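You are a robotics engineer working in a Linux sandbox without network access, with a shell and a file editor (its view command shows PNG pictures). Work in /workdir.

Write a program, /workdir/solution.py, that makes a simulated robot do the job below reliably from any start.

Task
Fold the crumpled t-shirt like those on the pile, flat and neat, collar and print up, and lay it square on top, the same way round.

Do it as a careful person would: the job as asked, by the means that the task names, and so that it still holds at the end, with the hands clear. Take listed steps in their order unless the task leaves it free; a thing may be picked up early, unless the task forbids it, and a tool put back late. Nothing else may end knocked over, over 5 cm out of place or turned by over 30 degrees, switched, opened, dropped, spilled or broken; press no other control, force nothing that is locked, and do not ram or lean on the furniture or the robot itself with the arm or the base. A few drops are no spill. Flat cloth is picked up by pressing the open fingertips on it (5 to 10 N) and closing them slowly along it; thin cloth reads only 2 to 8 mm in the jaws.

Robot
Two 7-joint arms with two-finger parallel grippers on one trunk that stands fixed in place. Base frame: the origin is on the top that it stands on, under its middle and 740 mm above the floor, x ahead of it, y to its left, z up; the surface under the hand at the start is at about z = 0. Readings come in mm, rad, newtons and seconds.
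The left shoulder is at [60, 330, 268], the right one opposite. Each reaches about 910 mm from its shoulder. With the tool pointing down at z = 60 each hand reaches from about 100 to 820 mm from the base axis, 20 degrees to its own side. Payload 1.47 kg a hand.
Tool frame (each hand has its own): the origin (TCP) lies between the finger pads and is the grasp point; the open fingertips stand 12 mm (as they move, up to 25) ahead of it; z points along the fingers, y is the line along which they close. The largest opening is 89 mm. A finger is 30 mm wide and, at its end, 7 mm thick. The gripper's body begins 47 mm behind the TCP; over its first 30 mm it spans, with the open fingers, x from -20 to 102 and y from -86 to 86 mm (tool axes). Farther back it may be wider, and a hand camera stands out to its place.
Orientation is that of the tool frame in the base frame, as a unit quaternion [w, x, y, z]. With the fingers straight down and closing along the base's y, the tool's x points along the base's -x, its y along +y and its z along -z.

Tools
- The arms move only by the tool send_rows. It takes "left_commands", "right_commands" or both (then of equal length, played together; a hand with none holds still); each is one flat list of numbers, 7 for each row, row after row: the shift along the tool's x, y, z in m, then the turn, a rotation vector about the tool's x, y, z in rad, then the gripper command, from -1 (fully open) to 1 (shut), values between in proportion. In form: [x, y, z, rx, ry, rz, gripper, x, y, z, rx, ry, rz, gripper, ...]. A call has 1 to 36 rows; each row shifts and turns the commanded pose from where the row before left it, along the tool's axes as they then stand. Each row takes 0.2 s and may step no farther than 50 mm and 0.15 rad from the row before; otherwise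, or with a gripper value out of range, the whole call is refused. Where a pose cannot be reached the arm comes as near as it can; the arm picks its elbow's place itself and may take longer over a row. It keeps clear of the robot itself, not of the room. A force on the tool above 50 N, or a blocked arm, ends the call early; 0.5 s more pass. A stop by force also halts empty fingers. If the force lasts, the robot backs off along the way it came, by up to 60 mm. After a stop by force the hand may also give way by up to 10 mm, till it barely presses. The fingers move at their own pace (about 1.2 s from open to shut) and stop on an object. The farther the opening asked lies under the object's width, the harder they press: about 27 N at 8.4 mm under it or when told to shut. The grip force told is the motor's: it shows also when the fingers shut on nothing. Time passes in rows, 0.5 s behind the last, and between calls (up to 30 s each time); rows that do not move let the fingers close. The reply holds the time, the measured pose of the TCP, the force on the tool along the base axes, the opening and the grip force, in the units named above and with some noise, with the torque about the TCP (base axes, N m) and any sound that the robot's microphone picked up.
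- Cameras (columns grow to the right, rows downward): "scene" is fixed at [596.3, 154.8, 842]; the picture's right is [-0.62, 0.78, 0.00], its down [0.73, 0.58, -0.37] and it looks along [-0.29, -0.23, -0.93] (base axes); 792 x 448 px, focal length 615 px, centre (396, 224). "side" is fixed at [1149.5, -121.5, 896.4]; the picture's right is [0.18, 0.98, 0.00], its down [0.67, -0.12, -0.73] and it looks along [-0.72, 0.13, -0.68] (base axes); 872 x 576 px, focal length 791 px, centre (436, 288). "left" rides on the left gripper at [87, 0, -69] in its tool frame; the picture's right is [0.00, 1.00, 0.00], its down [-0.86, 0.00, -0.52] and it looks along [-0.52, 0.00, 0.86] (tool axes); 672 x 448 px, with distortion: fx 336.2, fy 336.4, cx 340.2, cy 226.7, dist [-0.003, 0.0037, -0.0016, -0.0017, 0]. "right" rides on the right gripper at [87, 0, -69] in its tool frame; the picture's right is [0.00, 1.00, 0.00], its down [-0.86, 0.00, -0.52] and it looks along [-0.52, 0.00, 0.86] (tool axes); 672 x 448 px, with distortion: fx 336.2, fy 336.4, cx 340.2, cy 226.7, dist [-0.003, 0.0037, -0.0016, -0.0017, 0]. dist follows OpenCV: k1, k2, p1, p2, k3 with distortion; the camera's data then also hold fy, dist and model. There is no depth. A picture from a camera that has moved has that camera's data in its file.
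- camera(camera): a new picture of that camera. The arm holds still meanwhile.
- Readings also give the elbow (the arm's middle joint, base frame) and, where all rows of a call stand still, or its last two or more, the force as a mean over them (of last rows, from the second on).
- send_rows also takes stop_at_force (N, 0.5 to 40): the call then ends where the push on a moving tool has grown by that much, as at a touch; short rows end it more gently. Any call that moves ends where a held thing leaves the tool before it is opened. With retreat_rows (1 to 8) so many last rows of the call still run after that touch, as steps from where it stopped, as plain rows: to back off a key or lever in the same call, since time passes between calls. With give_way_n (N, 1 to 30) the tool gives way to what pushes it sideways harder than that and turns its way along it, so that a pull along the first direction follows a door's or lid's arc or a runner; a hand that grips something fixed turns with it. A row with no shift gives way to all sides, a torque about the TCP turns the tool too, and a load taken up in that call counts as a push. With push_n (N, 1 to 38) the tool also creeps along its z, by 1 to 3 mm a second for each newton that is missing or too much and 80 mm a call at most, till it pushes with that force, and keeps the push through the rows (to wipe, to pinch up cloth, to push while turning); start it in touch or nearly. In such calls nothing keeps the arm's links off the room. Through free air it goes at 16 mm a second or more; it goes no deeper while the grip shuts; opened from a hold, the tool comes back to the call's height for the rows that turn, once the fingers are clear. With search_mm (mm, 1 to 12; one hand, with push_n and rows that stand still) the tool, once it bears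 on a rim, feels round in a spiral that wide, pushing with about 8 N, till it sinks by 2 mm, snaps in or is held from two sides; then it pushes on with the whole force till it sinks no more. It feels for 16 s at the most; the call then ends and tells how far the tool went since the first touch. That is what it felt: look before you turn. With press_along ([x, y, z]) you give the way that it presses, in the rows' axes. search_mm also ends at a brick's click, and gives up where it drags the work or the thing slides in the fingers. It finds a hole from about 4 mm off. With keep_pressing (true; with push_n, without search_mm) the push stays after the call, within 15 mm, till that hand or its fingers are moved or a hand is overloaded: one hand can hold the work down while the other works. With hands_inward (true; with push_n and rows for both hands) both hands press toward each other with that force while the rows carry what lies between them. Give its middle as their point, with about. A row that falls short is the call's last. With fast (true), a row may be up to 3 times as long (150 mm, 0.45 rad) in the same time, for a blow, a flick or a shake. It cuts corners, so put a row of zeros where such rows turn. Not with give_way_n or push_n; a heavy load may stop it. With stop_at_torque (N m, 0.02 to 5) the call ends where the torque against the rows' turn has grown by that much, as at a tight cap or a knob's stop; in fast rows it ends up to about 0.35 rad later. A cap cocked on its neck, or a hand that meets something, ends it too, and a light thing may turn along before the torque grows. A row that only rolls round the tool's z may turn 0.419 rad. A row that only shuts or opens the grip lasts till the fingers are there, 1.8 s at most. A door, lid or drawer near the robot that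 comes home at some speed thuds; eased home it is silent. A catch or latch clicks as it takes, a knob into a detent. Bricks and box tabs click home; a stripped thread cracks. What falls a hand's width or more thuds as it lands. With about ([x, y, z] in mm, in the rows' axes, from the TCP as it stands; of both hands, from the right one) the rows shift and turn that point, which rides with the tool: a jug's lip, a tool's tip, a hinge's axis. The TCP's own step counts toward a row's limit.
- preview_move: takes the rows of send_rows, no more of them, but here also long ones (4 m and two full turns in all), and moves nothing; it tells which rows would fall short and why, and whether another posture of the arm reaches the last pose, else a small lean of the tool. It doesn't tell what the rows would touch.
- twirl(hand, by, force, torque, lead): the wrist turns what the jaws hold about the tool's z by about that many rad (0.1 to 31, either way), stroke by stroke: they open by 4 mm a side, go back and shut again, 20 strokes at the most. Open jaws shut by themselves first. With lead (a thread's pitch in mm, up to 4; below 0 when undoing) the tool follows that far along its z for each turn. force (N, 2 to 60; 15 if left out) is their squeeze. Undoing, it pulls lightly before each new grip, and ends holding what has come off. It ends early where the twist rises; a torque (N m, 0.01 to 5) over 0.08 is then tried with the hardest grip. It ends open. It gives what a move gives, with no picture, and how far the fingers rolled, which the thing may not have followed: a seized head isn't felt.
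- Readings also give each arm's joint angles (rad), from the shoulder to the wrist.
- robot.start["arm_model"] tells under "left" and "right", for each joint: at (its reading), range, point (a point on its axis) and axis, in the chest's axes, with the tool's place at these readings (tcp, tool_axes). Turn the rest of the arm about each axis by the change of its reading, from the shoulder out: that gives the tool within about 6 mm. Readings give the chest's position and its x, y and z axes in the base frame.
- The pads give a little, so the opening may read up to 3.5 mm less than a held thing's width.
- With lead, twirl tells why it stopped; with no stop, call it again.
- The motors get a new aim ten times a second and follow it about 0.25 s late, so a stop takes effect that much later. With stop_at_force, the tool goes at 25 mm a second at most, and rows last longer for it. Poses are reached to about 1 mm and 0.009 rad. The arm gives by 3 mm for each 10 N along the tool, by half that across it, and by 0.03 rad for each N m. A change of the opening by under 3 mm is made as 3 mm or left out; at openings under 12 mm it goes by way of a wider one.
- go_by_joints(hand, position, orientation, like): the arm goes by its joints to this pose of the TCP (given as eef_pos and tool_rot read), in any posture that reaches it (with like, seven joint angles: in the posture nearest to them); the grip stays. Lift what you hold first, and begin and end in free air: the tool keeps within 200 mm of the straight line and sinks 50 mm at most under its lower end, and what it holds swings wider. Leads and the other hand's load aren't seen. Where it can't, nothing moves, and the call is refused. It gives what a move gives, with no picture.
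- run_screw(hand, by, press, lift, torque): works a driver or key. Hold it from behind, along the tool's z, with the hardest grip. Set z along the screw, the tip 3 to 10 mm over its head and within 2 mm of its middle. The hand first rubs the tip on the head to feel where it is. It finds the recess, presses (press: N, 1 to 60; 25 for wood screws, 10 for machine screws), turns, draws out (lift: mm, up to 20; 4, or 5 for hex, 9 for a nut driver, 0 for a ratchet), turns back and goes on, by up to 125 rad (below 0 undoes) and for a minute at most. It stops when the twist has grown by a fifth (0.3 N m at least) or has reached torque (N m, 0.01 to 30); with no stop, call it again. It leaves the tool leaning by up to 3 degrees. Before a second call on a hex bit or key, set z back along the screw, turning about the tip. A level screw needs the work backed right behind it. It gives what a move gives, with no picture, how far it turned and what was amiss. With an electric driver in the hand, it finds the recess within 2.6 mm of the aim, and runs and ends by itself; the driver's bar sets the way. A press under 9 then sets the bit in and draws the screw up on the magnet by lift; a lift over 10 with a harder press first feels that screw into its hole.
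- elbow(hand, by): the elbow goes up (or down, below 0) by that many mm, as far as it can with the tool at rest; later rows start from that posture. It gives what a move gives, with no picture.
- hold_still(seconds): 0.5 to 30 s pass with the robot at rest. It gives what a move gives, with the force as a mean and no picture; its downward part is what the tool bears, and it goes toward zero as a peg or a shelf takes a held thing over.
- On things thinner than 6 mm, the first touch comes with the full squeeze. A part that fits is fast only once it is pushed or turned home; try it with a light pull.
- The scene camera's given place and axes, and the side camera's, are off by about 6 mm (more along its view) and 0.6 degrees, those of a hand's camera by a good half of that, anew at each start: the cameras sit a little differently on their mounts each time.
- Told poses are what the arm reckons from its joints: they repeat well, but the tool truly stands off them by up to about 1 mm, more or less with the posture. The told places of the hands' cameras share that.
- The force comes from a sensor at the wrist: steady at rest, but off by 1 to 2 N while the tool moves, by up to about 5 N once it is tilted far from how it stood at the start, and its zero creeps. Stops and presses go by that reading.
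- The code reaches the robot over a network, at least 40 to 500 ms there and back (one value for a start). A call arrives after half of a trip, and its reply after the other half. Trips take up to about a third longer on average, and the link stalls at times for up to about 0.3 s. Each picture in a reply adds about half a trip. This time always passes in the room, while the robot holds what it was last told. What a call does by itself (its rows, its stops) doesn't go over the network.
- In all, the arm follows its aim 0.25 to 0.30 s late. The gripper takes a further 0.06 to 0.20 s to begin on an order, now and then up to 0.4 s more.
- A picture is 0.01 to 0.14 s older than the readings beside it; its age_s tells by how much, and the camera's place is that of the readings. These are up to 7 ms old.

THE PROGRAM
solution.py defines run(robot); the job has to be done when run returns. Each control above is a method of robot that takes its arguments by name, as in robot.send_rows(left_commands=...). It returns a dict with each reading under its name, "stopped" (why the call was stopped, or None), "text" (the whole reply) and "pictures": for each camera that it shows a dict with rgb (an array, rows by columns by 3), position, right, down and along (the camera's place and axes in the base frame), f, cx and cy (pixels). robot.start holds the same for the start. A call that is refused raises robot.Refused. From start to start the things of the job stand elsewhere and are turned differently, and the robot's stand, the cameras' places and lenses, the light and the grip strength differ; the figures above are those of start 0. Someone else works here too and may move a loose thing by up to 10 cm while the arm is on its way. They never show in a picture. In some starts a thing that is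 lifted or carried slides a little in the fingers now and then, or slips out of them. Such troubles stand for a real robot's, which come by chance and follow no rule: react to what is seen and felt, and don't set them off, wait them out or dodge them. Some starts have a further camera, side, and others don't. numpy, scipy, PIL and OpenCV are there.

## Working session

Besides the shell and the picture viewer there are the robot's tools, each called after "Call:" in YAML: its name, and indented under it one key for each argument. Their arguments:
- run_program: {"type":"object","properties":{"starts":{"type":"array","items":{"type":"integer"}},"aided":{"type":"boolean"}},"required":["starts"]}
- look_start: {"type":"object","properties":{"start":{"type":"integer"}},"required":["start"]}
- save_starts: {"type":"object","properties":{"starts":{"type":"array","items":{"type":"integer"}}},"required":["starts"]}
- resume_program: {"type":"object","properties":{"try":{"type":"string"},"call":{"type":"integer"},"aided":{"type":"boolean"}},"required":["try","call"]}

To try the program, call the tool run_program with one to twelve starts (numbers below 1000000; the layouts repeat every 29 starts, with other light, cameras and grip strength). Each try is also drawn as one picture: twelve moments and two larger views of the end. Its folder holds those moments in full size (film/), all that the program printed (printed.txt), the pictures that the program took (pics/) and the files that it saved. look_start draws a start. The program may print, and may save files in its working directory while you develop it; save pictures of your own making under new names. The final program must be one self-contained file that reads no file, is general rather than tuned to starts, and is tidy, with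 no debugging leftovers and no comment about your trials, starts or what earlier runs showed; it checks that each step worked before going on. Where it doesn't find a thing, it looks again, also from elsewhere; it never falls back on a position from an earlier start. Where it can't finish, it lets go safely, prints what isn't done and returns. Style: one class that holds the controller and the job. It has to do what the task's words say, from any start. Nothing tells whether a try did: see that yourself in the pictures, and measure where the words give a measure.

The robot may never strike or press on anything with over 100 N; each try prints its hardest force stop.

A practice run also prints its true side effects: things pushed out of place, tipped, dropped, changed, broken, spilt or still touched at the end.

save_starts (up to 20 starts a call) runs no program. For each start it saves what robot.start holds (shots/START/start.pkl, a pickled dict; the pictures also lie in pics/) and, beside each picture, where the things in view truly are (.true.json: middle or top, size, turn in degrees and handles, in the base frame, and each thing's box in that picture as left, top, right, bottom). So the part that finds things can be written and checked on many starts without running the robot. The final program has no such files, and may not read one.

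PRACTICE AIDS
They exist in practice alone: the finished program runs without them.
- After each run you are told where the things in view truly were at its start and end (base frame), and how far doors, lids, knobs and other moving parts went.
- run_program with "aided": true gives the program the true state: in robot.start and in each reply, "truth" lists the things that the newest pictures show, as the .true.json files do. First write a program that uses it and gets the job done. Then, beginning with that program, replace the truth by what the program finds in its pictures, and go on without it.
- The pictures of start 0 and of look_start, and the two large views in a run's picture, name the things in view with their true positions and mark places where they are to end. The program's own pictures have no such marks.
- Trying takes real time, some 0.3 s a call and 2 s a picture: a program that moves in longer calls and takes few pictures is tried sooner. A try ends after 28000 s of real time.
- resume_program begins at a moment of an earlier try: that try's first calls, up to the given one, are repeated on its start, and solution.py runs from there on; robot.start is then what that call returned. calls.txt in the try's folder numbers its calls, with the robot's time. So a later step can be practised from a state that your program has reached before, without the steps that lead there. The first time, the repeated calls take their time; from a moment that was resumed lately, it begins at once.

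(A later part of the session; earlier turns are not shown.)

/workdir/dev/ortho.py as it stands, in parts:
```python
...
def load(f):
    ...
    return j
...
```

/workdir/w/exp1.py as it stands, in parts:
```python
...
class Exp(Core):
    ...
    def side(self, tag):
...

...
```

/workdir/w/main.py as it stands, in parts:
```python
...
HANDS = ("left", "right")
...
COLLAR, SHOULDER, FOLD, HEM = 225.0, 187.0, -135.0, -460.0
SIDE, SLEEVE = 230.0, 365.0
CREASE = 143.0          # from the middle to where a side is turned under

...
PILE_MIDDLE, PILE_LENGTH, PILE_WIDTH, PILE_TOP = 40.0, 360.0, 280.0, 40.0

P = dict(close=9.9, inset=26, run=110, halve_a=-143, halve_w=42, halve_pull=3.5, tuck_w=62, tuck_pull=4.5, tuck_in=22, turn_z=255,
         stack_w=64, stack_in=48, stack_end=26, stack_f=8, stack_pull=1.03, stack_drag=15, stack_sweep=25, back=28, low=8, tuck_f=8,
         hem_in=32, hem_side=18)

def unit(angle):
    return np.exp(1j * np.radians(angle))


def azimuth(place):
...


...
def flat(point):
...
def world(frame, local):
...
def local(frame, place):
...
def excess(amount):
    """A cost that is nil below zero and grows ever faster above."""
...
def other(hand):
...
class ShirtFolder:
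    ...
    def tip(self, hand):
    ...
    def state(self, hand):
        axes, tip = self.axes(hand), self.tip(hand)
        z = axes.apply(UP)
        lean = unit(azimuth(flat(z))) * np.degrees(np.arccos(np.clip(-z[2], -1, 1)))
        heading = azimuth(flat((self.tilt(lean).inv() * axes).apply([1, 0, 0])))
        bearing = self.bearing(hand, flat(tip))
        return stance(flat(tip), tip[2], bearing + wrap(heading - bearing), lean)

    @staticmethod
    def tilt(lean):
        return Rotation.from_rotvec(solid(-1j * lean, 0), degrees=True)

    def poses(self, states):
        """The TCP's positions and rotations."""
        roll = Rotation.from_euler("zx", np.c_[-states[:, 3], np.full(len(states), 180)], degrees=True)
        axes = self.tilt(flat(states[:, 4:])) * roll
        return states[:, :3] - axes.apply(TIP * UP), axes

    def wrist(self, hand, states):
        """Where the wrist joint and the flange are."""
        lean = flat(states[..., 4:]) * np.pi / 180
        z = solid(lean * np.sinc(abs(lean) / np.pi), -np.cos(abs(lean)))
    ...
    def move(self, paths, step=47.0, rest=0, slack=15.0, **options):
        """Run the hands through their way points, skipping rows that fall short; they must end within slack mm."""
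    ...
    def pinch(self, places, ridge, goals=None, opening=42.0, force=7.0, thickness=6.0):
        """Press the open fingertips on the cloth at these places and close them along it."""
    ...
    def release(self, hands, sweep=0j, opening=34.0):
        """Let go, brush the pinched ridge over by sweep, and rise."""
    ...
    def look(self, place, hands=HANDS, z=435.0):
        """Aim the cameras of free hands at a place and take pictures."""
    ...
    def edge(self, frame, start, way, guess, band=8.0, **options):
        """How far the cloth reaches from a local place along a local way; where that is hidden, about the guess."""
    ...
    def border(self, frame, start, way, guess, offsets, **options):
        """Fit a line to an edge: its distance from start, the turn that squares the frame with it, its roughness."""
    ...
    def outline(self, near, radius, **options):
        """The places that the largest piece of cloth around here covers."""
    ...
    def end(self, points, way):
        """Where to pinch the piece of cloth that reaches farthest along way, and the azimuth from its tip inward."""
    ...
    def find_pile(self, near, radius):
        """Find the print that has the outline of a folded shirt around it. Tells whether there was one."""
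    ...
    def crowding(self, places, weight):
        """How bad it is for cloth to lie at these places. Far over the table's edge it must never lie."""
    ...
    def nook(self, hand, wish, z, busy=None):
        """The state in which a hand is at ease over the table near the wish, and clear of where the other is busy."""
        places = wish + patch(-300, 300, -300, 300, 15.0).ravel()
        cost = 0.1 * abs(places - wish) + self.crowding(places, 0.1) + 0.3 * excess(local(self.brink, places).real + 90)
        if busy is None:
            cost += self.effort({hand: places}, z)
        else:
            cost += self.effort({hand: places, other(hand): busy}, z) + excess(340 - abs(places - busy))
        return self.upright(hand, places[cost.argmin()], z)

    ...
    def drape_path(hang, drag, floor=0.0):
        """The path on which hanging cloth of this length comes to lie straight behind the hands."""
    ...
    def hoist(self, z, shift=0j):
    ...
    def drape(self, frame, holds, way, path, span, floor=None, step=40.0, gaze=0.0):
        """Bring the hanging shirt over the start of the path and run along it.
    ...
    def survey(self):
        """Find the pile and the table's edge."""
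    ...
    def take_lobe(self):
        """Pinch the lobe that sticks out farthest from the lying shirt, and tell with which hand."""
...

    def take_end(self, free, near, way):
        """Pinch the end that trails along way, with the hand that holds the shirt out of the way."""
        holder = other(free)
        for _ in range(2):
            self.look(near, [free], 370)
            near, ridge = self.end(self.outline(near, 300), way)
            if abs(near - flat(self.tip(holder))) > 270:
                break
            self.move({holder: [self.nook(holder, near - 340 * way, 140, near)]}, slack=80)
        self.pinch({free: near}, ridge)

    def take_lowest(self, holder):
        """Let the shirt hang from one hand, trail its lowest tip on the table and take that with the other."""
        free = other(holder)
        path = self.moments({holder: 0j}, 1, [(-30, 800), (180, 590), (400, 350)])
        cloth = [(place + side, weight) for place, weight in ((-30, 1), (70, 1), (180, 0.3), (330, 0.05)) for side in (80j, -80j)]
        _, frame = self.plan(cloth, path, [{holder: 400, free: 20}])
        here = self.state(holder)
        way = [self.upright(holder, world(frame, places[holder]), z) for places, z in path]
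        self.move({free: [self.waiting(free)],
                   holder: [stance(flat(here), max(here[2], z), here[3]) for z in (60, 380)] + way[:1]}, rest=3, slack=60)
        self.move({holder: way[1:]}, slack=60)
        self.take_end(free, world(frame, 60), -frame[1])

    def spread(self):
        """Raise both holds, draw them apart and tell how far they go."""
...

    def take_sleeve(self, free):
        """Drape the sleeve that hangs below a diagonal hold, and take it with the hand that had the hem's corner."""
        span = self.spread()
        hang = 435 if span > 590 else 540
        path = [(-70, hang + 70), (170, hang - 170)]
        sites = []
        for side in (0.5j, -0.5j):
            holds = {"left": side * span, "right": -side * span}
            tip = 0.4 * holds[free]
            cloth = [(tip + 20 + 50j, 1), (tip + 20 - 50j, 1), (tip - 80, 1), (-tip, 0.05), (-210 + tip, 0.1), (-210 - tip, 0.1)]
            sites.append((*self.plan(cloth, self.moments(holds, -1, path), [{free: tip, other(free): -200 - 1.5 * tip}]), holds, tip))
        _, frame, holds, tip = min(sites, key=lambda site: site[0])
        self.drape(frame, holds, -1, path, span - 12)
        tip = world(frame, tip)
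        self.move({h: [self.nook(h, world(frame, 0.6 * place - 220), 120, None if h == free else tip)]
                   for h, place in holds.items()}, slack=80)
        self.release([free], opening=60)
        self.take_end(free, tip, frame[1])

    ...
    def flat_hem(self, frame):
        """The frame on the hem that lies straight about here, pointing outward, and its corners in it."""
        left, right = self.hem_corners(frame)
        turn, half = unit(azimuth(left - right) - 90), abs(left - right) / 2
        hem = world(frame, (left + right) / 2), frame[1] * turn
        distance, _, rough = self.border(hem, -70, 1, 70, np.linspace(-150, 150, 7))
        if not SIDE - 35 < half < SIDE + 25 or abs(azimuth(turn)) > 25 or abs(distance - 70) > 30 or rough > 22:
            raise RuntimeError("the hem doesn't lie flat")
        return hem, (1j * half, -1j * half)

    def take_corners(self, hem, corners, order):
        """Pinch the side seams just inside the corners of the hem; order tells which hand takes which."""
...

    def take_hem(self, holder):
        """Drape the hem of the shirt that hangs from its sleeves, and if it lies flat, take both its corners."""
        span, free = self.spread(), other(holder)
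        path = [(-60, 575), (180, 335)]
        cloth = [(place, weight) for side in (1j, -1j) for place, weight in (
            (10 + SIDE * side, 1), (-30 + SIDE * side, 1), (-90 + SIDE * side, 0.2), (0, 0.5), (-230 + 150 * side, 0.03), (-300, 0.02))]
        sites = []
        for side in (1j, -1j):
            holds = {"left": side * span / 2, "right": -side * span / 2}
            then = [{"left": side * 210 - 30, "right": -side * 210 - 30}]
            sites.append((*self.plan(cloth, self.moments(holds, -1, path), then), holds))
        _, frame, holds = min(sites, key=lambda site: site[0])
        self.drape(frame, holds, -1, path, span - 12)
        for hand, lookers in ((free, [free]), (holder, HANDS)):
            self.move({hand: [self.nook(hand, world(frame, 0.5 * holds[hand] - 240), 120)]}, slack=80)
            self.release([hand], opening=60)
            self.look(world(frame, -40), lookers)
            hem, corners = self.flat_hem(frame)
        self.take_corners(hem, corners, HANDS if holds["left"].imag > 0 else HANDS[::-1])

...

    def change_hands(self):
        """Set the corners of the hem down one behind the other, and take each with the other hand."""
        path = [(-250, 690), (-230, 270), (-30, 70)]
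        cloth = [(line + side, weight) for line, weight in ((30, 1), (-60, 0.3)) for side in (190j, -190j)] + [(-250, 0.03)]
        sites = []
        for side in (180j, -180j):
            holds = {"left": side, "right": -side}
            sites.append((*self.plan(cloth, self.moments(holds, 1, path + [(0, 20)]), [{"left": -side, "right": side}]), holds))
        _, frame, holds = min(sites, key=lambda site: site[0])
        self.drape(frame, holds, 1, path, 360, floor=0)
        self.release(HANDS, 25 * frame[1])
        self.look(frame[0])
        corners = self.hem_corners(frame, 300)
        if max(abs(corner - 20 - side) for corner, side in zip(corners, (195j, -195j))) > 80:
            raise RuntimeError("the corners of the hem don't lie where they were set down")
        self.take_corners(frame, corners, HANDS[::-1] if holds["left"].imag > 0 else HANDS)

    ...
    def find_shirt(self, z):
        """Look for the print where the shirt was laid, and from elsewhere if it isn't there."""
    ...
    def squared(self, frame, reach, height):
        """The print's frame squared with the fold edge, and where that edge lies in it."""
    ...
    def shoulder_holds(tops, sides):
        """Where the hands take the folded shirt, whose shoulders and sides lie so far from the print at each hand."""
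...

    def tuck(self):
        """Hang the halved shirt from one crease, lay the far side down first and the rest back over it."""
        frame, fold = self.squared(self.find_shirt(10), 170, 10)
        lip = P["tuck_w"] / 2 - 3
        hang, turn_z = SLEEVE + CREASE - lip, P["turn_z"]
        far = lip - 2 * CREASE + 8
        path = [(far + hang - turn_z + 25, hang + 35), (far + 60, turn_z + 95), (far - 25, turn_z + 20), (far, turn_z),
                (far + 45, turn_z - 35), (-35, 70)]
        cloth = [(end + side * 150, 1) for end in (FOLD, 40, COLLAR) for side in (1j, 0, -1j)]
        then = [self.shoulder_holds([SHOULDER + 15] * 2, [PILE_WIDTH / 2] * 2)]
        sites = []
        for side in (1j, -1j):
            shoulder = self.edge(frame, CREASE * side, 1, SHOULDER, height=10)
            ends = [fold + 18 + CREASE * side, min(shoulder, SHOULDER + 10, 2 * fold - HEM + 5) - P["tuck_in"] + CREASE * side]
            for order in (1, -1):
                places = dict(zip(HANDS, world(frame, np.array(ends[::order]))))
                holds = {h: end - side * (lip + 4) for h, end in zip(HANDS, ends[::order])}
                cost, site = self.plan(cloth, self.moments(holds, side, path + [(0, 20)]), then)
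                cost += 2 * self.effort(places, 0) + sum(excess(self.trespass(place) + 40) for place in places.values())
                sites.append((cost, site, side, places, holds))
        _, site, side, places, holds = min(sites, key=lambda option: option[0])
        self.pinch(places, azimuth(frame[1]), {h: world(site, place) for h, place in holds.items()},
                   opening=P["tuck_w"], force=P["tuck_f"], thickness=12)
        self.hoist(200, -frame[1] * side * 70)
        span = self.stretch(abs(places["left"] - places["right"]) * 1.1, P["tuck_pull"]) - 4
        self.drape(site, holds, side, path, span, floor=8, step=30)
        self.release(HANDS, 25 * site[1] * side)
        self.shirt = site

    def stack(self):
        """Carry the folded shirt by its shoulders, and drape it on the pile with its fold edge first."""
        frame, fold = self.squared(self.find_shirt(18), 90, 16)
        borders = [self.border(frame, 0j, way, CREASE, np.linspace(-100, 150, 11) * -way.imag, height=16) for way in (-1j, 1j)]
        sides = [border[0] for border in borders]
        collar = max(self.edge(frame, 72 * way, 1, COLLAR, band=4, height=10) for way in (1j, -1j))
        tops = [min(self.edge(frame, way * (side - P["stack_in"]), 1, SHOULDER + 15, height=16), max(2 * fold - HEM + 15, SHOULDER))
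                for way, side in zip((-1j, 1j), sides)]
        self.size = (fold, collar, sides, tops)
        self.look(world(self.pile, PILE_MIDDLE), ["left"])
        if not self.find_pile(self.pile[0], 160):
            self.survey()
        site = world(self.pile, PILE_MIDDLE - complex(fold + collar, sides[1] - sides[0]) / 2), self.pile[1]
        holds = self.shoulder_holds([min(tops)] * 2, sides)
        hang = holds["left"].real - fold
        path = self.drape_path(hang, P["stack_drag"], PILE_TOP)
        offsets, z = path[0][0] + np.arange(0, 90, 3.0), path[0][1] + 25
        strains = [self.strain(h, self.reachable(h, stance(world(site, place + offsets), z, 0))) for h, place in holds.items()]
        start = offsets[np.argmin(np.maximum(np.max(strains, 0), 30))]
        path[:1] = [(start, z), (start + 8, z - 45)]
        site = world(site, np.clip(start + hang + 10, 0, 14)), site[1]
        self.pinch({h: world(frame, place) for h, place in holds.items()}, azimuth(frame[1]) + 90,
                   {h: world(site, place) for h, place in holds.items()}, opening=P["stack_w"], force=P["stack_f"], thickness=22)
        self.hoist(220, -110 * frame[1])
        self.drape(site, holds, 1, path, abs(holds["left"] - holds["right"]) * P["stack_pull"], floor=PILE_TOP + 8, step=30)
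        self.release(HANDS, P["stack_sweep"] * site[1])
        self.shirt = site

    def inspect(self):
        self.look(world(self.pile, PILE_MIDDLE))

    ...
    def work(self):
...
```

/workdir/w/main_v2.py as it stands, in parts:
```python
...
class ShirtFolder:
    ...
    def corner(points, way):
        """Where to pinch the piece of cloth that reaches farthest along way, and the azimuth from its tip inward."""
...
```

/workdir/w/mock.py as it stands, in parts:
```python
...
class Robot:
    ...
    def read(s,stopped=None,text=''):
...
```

View /tmp/a.png

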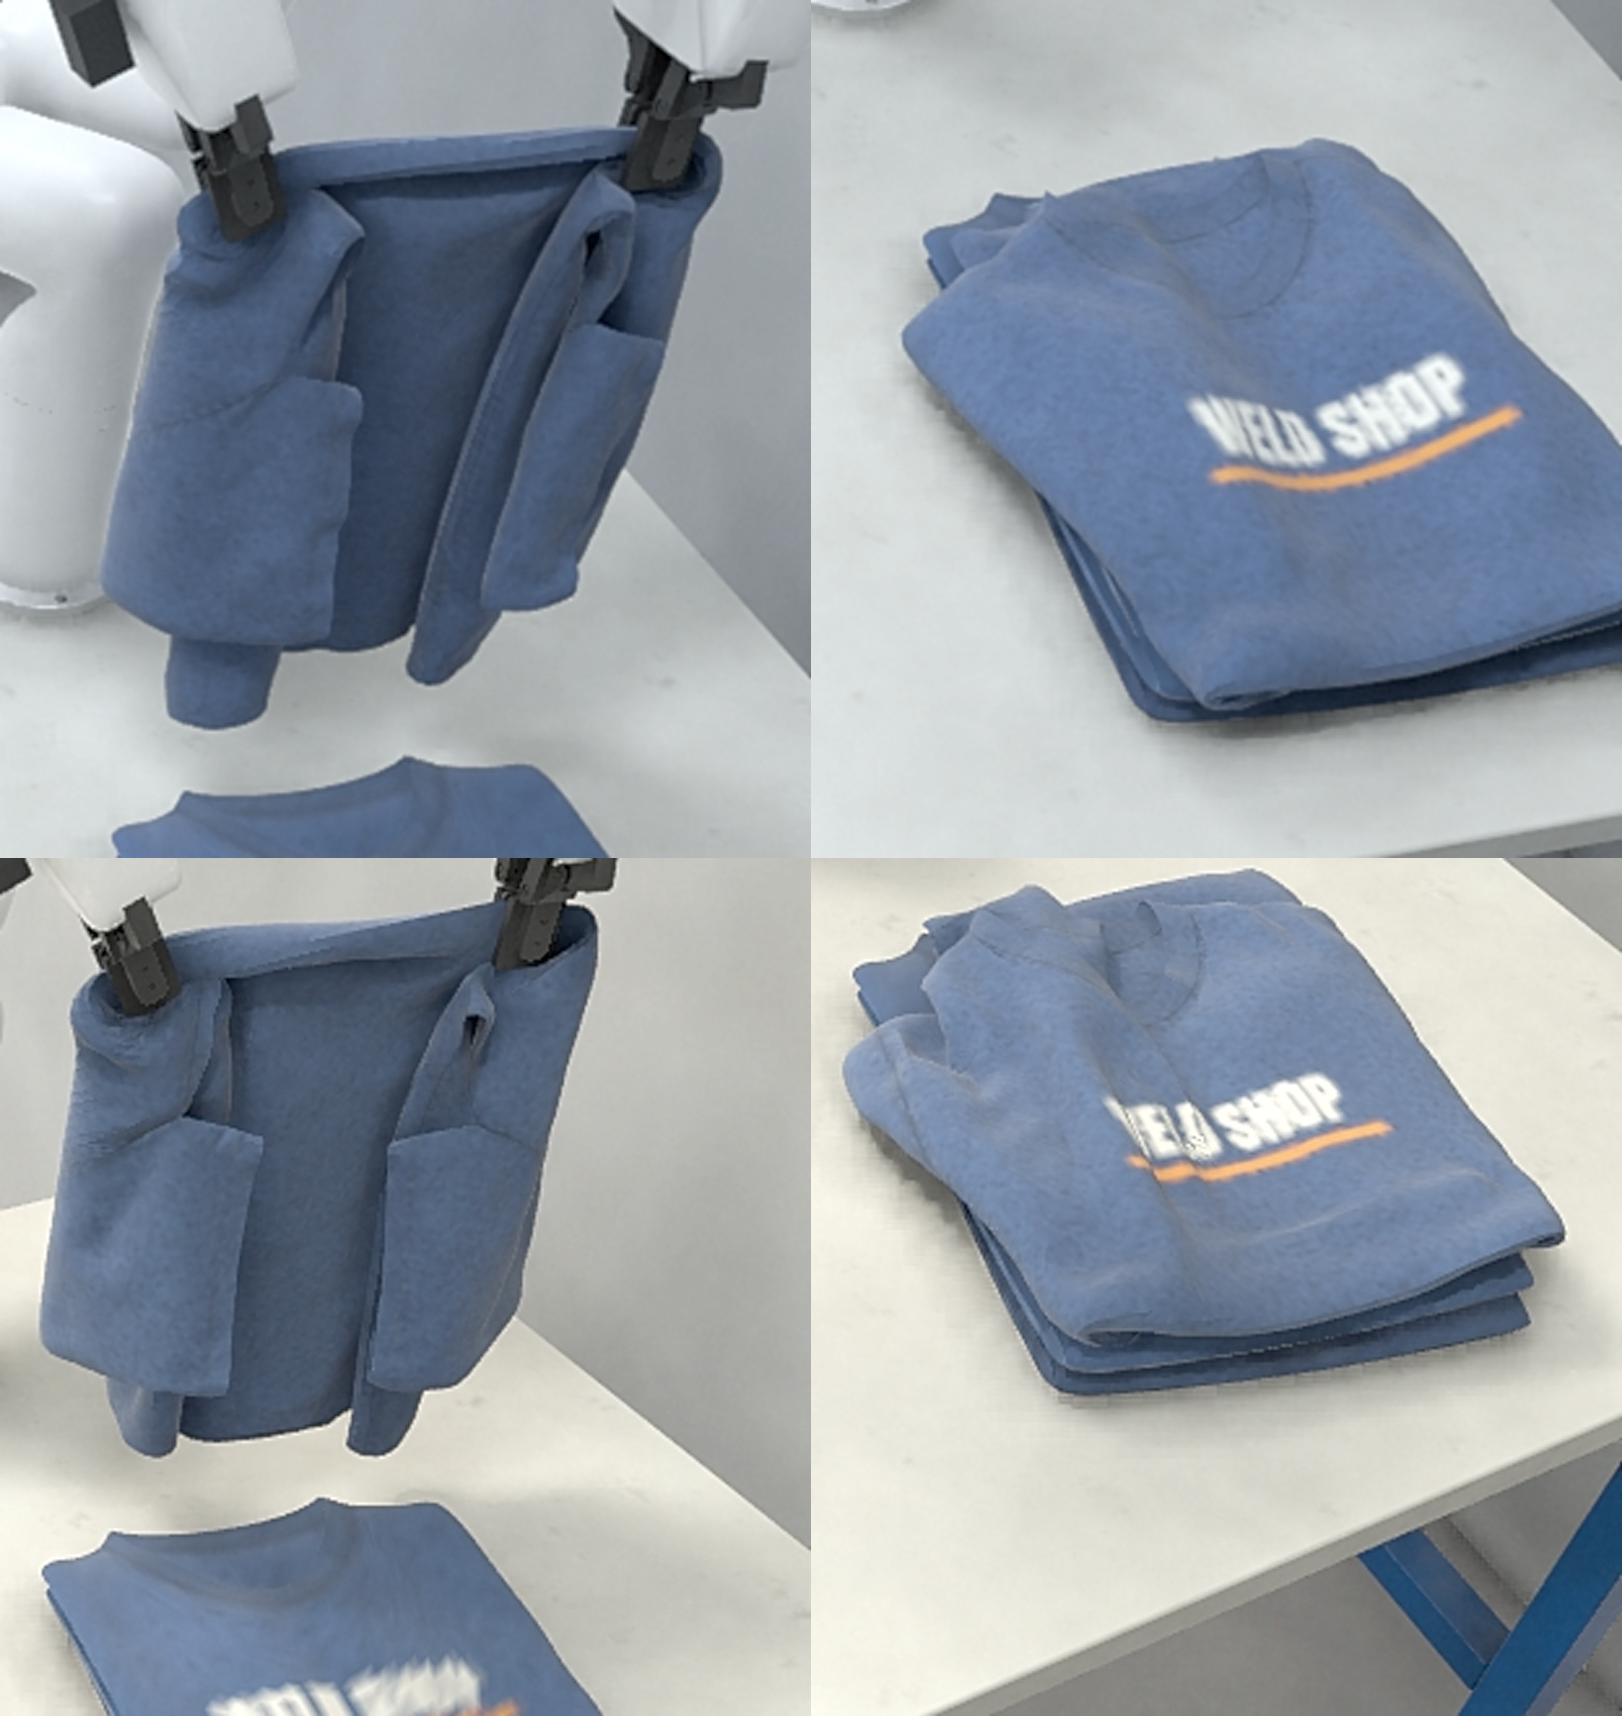

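```bash
cd /workdir/w; cp main.py main_v3.py; python3 - <<'P'
s=open('main.py').read()
def rep(a,b,n=1):
    global s
    assert s.count(a)==n,(a,s.count(a))
    s=s.replace(a,b)
def between(a,b,new):
    global s
    i=s.index(a); j=s.index(b,i); s=s[:i]+new+s[j:]
rep('CREASE = 143.0 ','CREASE = 139.0 ')
between('P = dict(','\n\ndef unit','''P = dict(close=9.9, inset=26, run=110, halve_a=-131, halve_w=42, halve_pull=3.5, tuck_w=62, tuck_pull=4.5, tuck_in=22, turn_z=258,
         stack_w=64, stack_b=68, stack_end=24, stack_f=8, stack_pull=1.03, stack_drag=35, stack_sweep=25, back=28, low=8, tuck_f=8,
         hem_in=32, hem_side=18, tuck_b=129)
''')
between('    def take_end(','    def take_lowest(','''    def take_end(self, free, near, way):
        """Pinch the end that trails along way, with the hand that holds the shirt out of the way."""
        holder = other(free)
        for moved in (False, True):
            self.look(near, [free], 370)
            near, ridge = self.end(self.outline(near, 300), way)
            if moved or abs(near - flat(self.tip(holder))) > 230:
                break
            self.move({holder: [self.nook(holder, near - 340 * way, 140, near)]}, slack=200)
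        self.pinch({free: near}, ridge)

''')
rep('''        cost = 0.1 * abs(places - wish) + self.crowding(places, 0.1) + 0.3 * excess(local(self.brink, places).real + 90)
''','''        cost = 0.1 * abs(places - wish) + self.crowding(places, 0.1) + 0.3 * excess(local(self.brink, places).real + 90)
        cost += excess(200 - abs((places + flat(self.tip(hand))) / 2 - flat(self.shoulder[hand])))
''')
between('    def take_sleeve(','        path = [(-70','''    def take_sleeve(self, free, span):
        """Drape the sleeve that hangs below a diagonal hold, and take it with the hand that had the hem's corner."""
        hang = 435 if span > 590 else 540
''')
rep('abs(azimuth(turn)) > 25 or abs(distance - 70) > 30 or rough > 22','abs(azimuth(turn)) > 35 or abs(distance - 85) > 25 or rough > 16')
between('    def take_hem(','        path = [(-60','''    def take_hem(self, span):
        """Drape the hem of the shirt that hangs from its sleeves, and if it lies flat, take both its corners."""
''')
between('        for hand, lookers in','    def change_hands(','''        self.move({h: [self.nook(h, world(frame, 0.5 * place - 245), 120)] for h, place in holds.items()}, slack=80)
        self.release(HANDS, opening=60)
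        self.look(world(frame, -40))
        self.take_corners(*self.flat_hem(frame), HANDS if holds["left"].imag > 0 else HANDS[::-1])

    def open_out(self):
        """Go from tip to tip until the hands hold the two corners of the hem.

        Below a sleeve hangs the far corner of the hem, below these two the other sleeve, and below both sleeves the
        hem. How far the hands can be drawn apart tells which two tips they hold."""
        holder = next((h for h in HANDS if self.holds(h)), None) or self.take_lobe()
        self.take_lowest(holder)
        for count in range(4):
            span = self.spread()
            if span < 570:
                holder = other(holder)
            elif span < 655 + 15 * count:
                return self.take_hem(span)
            self.take_sleeve(other(holder), span)
        raise RuntimeError("the sleeves don't come to hand")

''')
between('    @staticmethod\n    def shoulder_holds','    def tuck(','')
rep('''        hang, turn_z = SLEEVE + CREASE - lip, P["turn_z"]
        far = lip - 2 * CREASE + 8
''','''        hang, turn_z = SLEEVE + P["tuck_b"] - lip, P["turn_z"]
        far = lip - 2 * CREASE
''')
rep('then = [self.shoulder_holds([SHOULDER + 15] * 2, [PILE_WIDTH / 2] * 2)]','then = [self.fold_holds(FOLD, 0)]')
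rep('''            shoulder = self.edge(frame, CREASE * side, 1, SHOULDER, height=10)
            ends = [fold + 18 + CREASE * side, min(shoulder, SHOULDER + 10, 2 * fold - HEM + 5) - P["tuck_in"] + CREASE * side]
''','''            shoulder = min(self.edge(frame, CREASE * side, 1, SHOULDER, height=10), SHOULDER + 10, 2 * fold - HEM + 5)
            ends = [end + P["tuck_b"] * side for end in (fold + 18, shoulder - P["tuck_in"])]
''')
rep('''    def tuck(self):''','''    @staticmethod
    def fold_holds(fold, middle):
        """Where the hands take the folded shirt: over the side seams, from which the sleeves then hang in balance."""
        return {h: fold + P["stack_end"] + 1j * (middle + side * P["stack_b"]) for h, side in zip(HANDS, (-1, 1))}

    def tuck(self):''')
between('    def stack(self):','    def inspect(','''    def stack(self):
        """Carry the folded shirt by its fold edge, and drape it on the pile with its collar first."""
        frame, fold = self.squared(self.find_shirt(18), 90, 16)
        left, right = (self.border(frame, 0j, side, CREASE, np.linspace(-100, 140, 7) * -side.imag, height=16)[0] for side in (1j, -1j))
        collar = max(self.edge(frame, 72 * side, 1, COLLAR, band=4, height=10) for side in (1j, -1j))
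        self.size = (fold, collar, left, right)
        self.look(world(self.pile, PILE_MIDDLE), ["left"])
        if not self.find_pile(self.pile[0], 160):
            self.survey()
        site = world(self.pile, PILE_MIDDLE - complex(fold + collar, left - right) / 2), self.pile[1]
        holds = self.fold_holds(fold, left - right)
        self.pinch({h: world(frame, place) for h, place in holds.items()}, azimuth(frame[1]) + 90,
                   {h: world(site, place) for h, place in holds.items()}, opening=P["stack_w"], force=P["stack_f"], thickness=22)
        self.hoist(200, 100 * frame[1])
        path = self.drape_path(collar - fold - P["stack_end"], P["stack_drag"], PILE_TOP)
        self.drape(site, holds, -1, path, abs(holds["left"] - holds["right"]) * P["stack_pull"], floor=PILE_TOP + 8, step=30)
        self.release(HANDS, -P["stack_sweep"] * site[1])
        self.shirt = site

''')
open('main.py','w').write(s)
P
cat > var.py <<'P'

KEY = {0: 596, 1: 342, 2: 458, 3: 722, 4: 419, 5: 586, 6: 533, 7: 372, 8: 610, 9: 188, 10: 456, 11: 441, 12: 319, 13: 218, 14: 593, 16: 520, 17: 663, 18: 165, 19: 469,
       20: 470, 21: 573, 22: 616, 23: 557, 24: 414, 25: 647, 26: 623, 27: 608, 28: 532, 29: 558, 42: 549, 46: 556, 52: 590, 58: 655, 81: 572}
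VARIANTS = {}
def vary(starts, **k):
    for n in starts: VARIANTS.setdefault(KEY[n], {}).update(k)
P["limit"] = 330
PATIENCE = 130
MAIN = lambda x: x.work()

P
python3 -c "
import json; d=json.load(open('/workdir/dev/layouts.json')); print(type(d)); print(d if len(str(d))<3500 else str(d)[:1200])"; cat mock.py | head -120; nproc
```

```text
<class 'dict'>
{'0': {'ang': 0, 'edge': 744.0, 'pile': [494.0, 420.0], 'yaw': 92.0, 'heap': [550.0, 38.0]}, '1': {'ang': 45, 'edge': 350.0, 'pile': [483.0, 410.0], 'yaw': 35.0, 'heap': [224.0, 40.0]}, '2': {'ang': 45, 'edge': 602.0, 'pile': [717.0, 341.0], 'yaw': 56.0, 'heap': [558.0, -30.0]}, '3': {'ang': 45, 'edge': 552.0, 'pile': [699.0, 350.0], 'yaw': 28.0, 'heap': [491.0, 13.0]}, '4': {'ang': 45, 'edge': 494.0, 'pile': [600.0, 359.0], 'yaw': 49.0, 'heap': [417.0, -45.0]}, '5': {'ang': 45, 'edge': 546.0, 'pile': [603.0, 247.0], 'yaw': 42.0, 'heap': [479.0, -3.0]}, '6': {'ang': 45, 'edge': 450.0, 'pile': [628.0, 328.0], 'yaw': 39.0, 'heap': [401.0, 161.0]}, '7': {'ang': 45, 'edge': 396.0, 'pile': [573.0, 362.0], 'yaw': 46.0, 'heap': [309.0, 87.0]}, '8': {'ang': 45, 'edge': 550.0, 'pile': [637.0, 283.0], 'yaw': 31.0, 'heap': [414.0, -42.0]}, '9': {'ang': 45, 'edge': 546.0, 'pile': [740, 360], 'yaw': 57, 'heap': [482.0, 129.0]}, '10': {'ang': 45, 'edge': 450.0, 'pile': [578.0, 318.0], 'yaw': 61.0, 'heap': [337.0, 7.0]}, '11': {'ang': 45, 'edge': 448.0, 'pile': [674.0, 444.0], 'yaw': 50.0, 'heap': [490.0, 159.0]}, '12': {'ang': 45, 'edge': 398.0, 'pile': [560.0, 492.0], 'yaw': 58.0, 'heap': [372.0, 159.0]}, '13': {'ang': 0, 'edge': 710.0, 'pile': [414.0, 477.0], 'yaw': 76.0, 'heap': [485.0, 84.0]}, '14': {'ang': 45, 'edge': 598.0, 'pile': [668.0, 319.0], 'yaw': 42.0, 'heap': [474.0, -108.0]}, '15': {'ang': 45, 'edge': 500.0, 'pile':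 [674.0, 364.0], 'yaw': 40.0, 'heap': [439.0, 32.0]}, '16': {'ang': 45, 'edge': 500.0, 'pile': [728, 356], 'yaw': 44, 'heap': [516.0, 56.0]}, '17': {'ang': 0, 'edge': 746.0, 'pile': [492.0, 332.0], 'yaw': 94.0, 'heap': [554.0, 35.0]}, '18': {'ang': 90, 'edge': 446.0, 'pile': [636.0, -207.0], 'yaw': 7.0, 'heap': [178.0, -164.0]}, '19': {'ang': 45, 'edge': 446.0, 'pile': [453.0, 282.0], 'yaw': 45.0, 'heap': [268.0, -35.0]}, '20': {'ang': 45, 'edge': 394.0, 'pile': [416.0, 274.0], 'yaw': 48.0, 'heap': [248.0, -7.0]}, '21': {'ang': 45, 'edge': 598.0, 'pile': [608.0, 197.0], 'yaw': 54.0, 'heap': [458.0, -142.0]}, '22': {'ang': 45, 'edge': 448.0, 'pile': [652.0, 377.0], 'yaw': 52.0, 'heap': [431.0, 83.0]}, '23': {'ang': 0, 'edge': 752.0, 'pile': [479.0, 420.0], 'yaw': 77.0, 'heap': [535.0, -49.0]}, '24': {'ang': 45, 'edge': 596.0, 'pile': [626.0, 220.0], 'yaw': 45.0, 'heap': [490.0, -72.0]}, '25': {'ang': 0, 'edge': 758.0, 'pile': [493.0, 323.0], 'yaw': 81.0, 'heap': [546.0, -119.0]}, '26': {'ang': 0, 'edge': 746.0, 'pile': [401.0, 357.0], 'yaw': 82.0, 'heap': [550.0, -45.0]}, '27': {'ang': 45, 'edge': 548.0, 'pile': [725, 379], 'yaw': 64, 'heap': [550.0, 91.0]}, '28': {'ang': 45, 'edge': 596.0, 'pile': [640, 315], 'yaw': 40, 'heap': [439.0, -20.0]}}
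"""Kinematic robot + single-layer PBD cloth, for logic tests only."""
import sys, os, json, pickle, numpy as np, cv2
from scipy.spatial.transform import Rotation as Rot
exec(open('/workdir/dev/kin.py').read())
H=('left','right')
os.environ['MOCK']='1'
OUT=np.array([(238,0),(238,400),(288,380),(365,510),(200,625),(143,647),(72,685),(0,665)],float)
def inside(poly,P): return np.array([cv2.pointPolygonTest(poly.astype(np.float32),(float(p[0]),float(p[1])),True) for p in P])
class Cloth:
    def __init__(s,c,rng):
        poly=np.vstack([OUT,(OUT*[-1,1])[-2::-1]]); s.poly=poly
        xs=np.r_[-365,-322,-280,np.linspace(-238,238,15),280,322,365]; ys=np.linspace(0,685,20); s.xs,s.ys=xs,ys
        G=np.stack(np.meshgrid(xs,ys,indexing='ij'),-1); d=inside(poly,G.reshape(-1,2)).reshape(G.shape[:2]); ok=d>-14
        idx=-np.ones(ok.shape,int); idx[ok]=np.arange(ok.sum()); s.uv=G[ok]; s.idx=idx
        s.groups=[]
        for (di,dj,k) in ((1,0,1),(0,1,1),(1,1,.5),(1,-1,.5),(2,0,.03),(0,2,.03)):
            E={}
            for i in range(len(xs)):
                for j in range(len(ys)):
                    a,b=i+di,j+dj
                    if 0<=a<len(xs) and 0<=b<len(ys) and ok[i,j] and ok[a,b]: E.setdefault(((i//max(di,1)) if di else (j//dj))%2,[]).append((idx[i,j],idx[a,b]))
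            for e in E.values():
                e=np.array(e); s.groups.append((e[:,0],e[:,1],np.linalg.norm(s.uv[e[:,0]]-s.uv[e[:,1]],axis=1),k))
        T=[]
        for i in range(len(xs)-1):
            for j in range(len(ys)-1):
                q=[v for v in (idx[i,j],idx[i+1,j],idx[i+1,j+1],idx[i,j+1]) if v>=0]
                if len(q)>=3: T.append(q[:3])
                if len(q)==4: T.append([q[0],q[2],q[3]])
        s.T=np.array(T)
        u=s.uv-[0,320]; a=rng.uniform(0,6.28); R=np.array([[np.cos(a),-np.sin(a)],[np.sin(a),np.cos(a)]])
        tri=lambda x,p: np.abs((x+p/2)%(2*p)-p)-p/2
        f=np.c_[tri(u[:,0]+rng.uniform(-80,80),170),tri(u[:,1]+rng.uniform(-80,80),190)]
        s.x=np.c_[f@R.T+c,2+rng.uniform(0.3,1,len(u))*np.maximum(0,100-0.8*np.linalg.norm(f,axis=1))]; s.v=s.x*0; s.pins={}; s.quiet=99
        near=lambda p:int(np.argmin(np.linalg.norm(s.uv-p,axis=1)))
        s.marks=[near(p) for p in ((238,0),(-238,0),(-365,510),(365,510),(0,665))]
    def at(s,u,v):
        i=np.searchsorted(s.xs,u)-1; j=np.searchsorted(s.ys,v)-1; a=(u-s.xs[i])/(s.xs[i+1]-s.xs[i]); b=(v-s.ys[j])/(s.ys[j+1]-s.ys[j]); X=lambda p,q:s.x[s.idx[i+p,j+q]]
        return (1-a)*(1-b)*X(0,0)+a*(1-b)*X(1,0)+(1-a)*b*X(0,1)+a*b*X(1,1)
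    def step(s,dt,tips,floor):
        if not s.pins and s.quiet>12: return
        x0=s.x.copy(); s.v[:,2]-=9810*dt*0.35; s.v*=0.85; x=s.x+s.v*dt
        f=floor(x0); f=np.where(x0[:,2]<f-45,-1e4,f)
        for it in range(5):
            for h,(ii,off,geo) in s.pins.items():
                d=x-tips[h]; n=np.linalg.norm(d,axis=1)+1e-9; x=tips[h]+d*np.minimum(1,geo/n)[:,None]
            for a,b,l,k in s.groups:
                d=x[b]-x[a]; n=np.sqrt((d*d).sum(1))+1e-9; c=d*(k*0.5*(1-l/n))[:,None]; x[a]+=c; x[b]-=c
                for h,(ii,off,geo) in s.pins.items(): x[ii]=tips[h]+off
            pen=f+2-x[:,2]; m=pen>0; x[m,2]=f[m]+2
            t=x[m,:2]-x0[m,:2]; n=np.linalg.norm(t,axis=1)+1e-9; x[m,:2]-=t*np.minimum(1,1.5*np.minimum(pen[m],3)/n)[:,None]
        s.v=(x-x0)/dt; s.x=x; s.quiet=0 if s.pins else s.quiet+1
class Refused(Exception): pass
class Robot:
    Refused=Refused
    def __init__(s,n,seed=0):
        st=pickle.load(open(f'/workdir/shots/{n}/start.pkl','rb')); s.st=st; s.L=json.load(open('/workdir/dev/layouts.json'))[str(n%29)]
        s.arm={h:Arm(st,h) for h in H}; s.q={h:np.array(st[h+'_joint angles']) for h in H}; s.w={h:89. for h in H}; s.t=0; s.n=0; s.short=[]
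        s.cloth=Cloth(np.array(s.L['heap']),np.random.default_rng(seed+n))
        a=np.radians(90 if s.L['ang']==0 else 45 if s.L['ang']==45 else 0); s.u=np.array([np.cos(a),np.sin(a)]); s.v=np.array([s.u[1],-s.u[0]])
        a=np.radians(s.L['yaw']); s.pu=np.array([np.cos(a),np.sin(a)]); s.pv=np.array([s.pu[1],-s.pu[0]]); s.pc=np.array(s.L['pile'],float)
        s.start=dict(st); s.start.update(s.read()); pass
        s.start['pictures']={c:s.render(c) for c in st['pictures']}
    def floor(s,x):
        d=x[:,:2]-s.pc; m=np.minimum(143-np.abs(d@s.pu),186-np.abs(d@s.pv))
        return np.where(x[:,:2]@s.v>s.L['edge'],-740,np.clip(m+20,0,20)*2)
    def pose(s,h): x,X,_,_=s.arm[h].fk(s.q[h]); return x,Rot.from_matrix(X)
    def tip(s,h): x,R=s.pose(h); return x+R.apply([0,0,24])
    def tension(s):
        p=s.cloth.pins
        if len(p)<2: return 0
        return max(0,np.linalg.norm(s.tip('left')-s.tip('right'))-np.linalg.norm(s.cloth.uv[p['left'][0][0]]-s.cloth.uv[p['right'][0][0]])+5)*0.15
    def read(s,stopped=None,text=''):
        r=dict(stopped=stopped,text=text,clock=round(s.t,1),pictures={})
        for h in H:
            x,R=s.pose(h); q=R.as_quat(); d=s.tip(H[h=='left'])-s.tip(h)
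            r.update({h+'_eef_pos':x.round(1).tolist(),h+'_tool_rot':[q[3],*q[:3]],h+'_ft_force':(s.tension()*d/np.linalg.norm(d)).round(1).tolist(),h+'_width':3. if h in s.cloth.pins else round(s.w[h],1),h+'_gripper_force':0,h+'_joint angles':s.q[h].tolist(),h+'_elbow':s.arm[h].fk(s.q[h])[2][3].tolist()})
        return r
    def truth(s):
        x=s.cloth.x[s.cloth.marks]
        return [dict(name='blue work t-shirt',centre=s.cloth.x.mean(0).tolist(),own_corners=x[:4].tolist(),neck=x[4].tolist(),lies_open=0),dict(name='folded blue t-shirt',centre=[*s.pc,29],yaw=s.L['yaw'])]
    def advance(s,old,n=5):
        new={h:s.tip(h) for h in H}
        for k in range(1,n+1): s.cloth.step(0.04,{h:old[h]+(new[h]-old[h])*k/n for h in H},s.floor)
        s.t+=0.04*n
    def setgrip(s,h,g):
        w=44.5*(1-g); c=s.cloth
        if w<1 and s.w[h]>=1:
            t=s.tip(h); d=np.linalg.norm(c.x-t,axis=1); ii=np.argsort(d); ii=ii[d[ii]<max(d.min()+4,22)]
            if getattr(s,'single',True):
                k=ii[np.argmax(np.linalg.norm(c.uv[ii]-[0,330],axis=1))]; ii=np.r_[k,ii[(np.linalg.norm(c.uv[ii]-c.uv[k],axis=1)<45)&(ii!=k)]]
            if d.min()<34: c.pins[h]=(ii,(c.x[ii]-t)*0.8,np.min([np.linalg.norm(c.uv-c.uv[i],axis=1) for i in ii],0)+d[ii].max()); c.quiet=0
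        if w>8: c.pins.pop(h,None)
        s.w[h]=w
    def send_rows(s,left_commands=None,right_commands=None,stop_at_force=None,push_n=None,fast=False,dry=False,**kw):
        C={h:np.array(c).reshape(-1,7) for h,c in zip(H,(left_commands,right_commands)) if c is not None}; N={len(c) for c in C.values()}; m=3 if fast else 1
        if len(N)!=1 or not 1<=max(N)<=36: raise Refused('rows %s'%N)
        for c in C.values():
            if not dry and (np.linalg.norm(c[:,:3],axis=1).max()>0.05*m or np.linalg.norm(c[:,3:6],axis=1).max()>0.15*m) or np.abs(c[:,6]).max()>1 or not np.isfinite(c).all(): raise Refused('step')
        if stop_at_force:
            C={h:np.repeat(c*([.2]*6+[1]),5,0) for h,c in C.items()}; N={5*max(N)}
        P={h:s.pose(h) for h in C}; text=''; stopped=None; T0=s.tension(); q0=dict(s.q)
        if push_n:
            for h in C:
                t=s.tip(h); P[h]=(P[h][0]+[0,0,max(s.floor(t[None])[0]+3-t[2],-60)],P[h][1])
        for k in range(max(N)):
            old={h:s.tip(h) for h in H}
            for h,c in C.items():
                x,R=P[h]; P[h]=(x+R.apply(c[k,:3]*1000),R*Rot.from_rotvec(c[k,3:6]))
                s.q[h],e=s.arm[h].ik(*P[h],s.q[h]+0.2*(s.arm[h].seed(P[h][0])-s.q[h])*[1,0,1,0,0,0,0],iters=30,margin=0.0)
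                if e>0.02: text+=f'{h} hand out of reach row {k} {e:.2f} {s.q[h].round(2)}\n'
                if dry: continue
                s.setgrip(h,c[k,6]); t=s.tip(h)
                if t[2]<s.floor(t[None])[0]-6: stopped='force'; text+='hit'
            if text and not dry: s.short.append(text)
            if dry:
                if text: break
                continue
            s.advance(old,5)
            if s.tension()-T0>(stop_at_force or 50): stopped='force'
2
```

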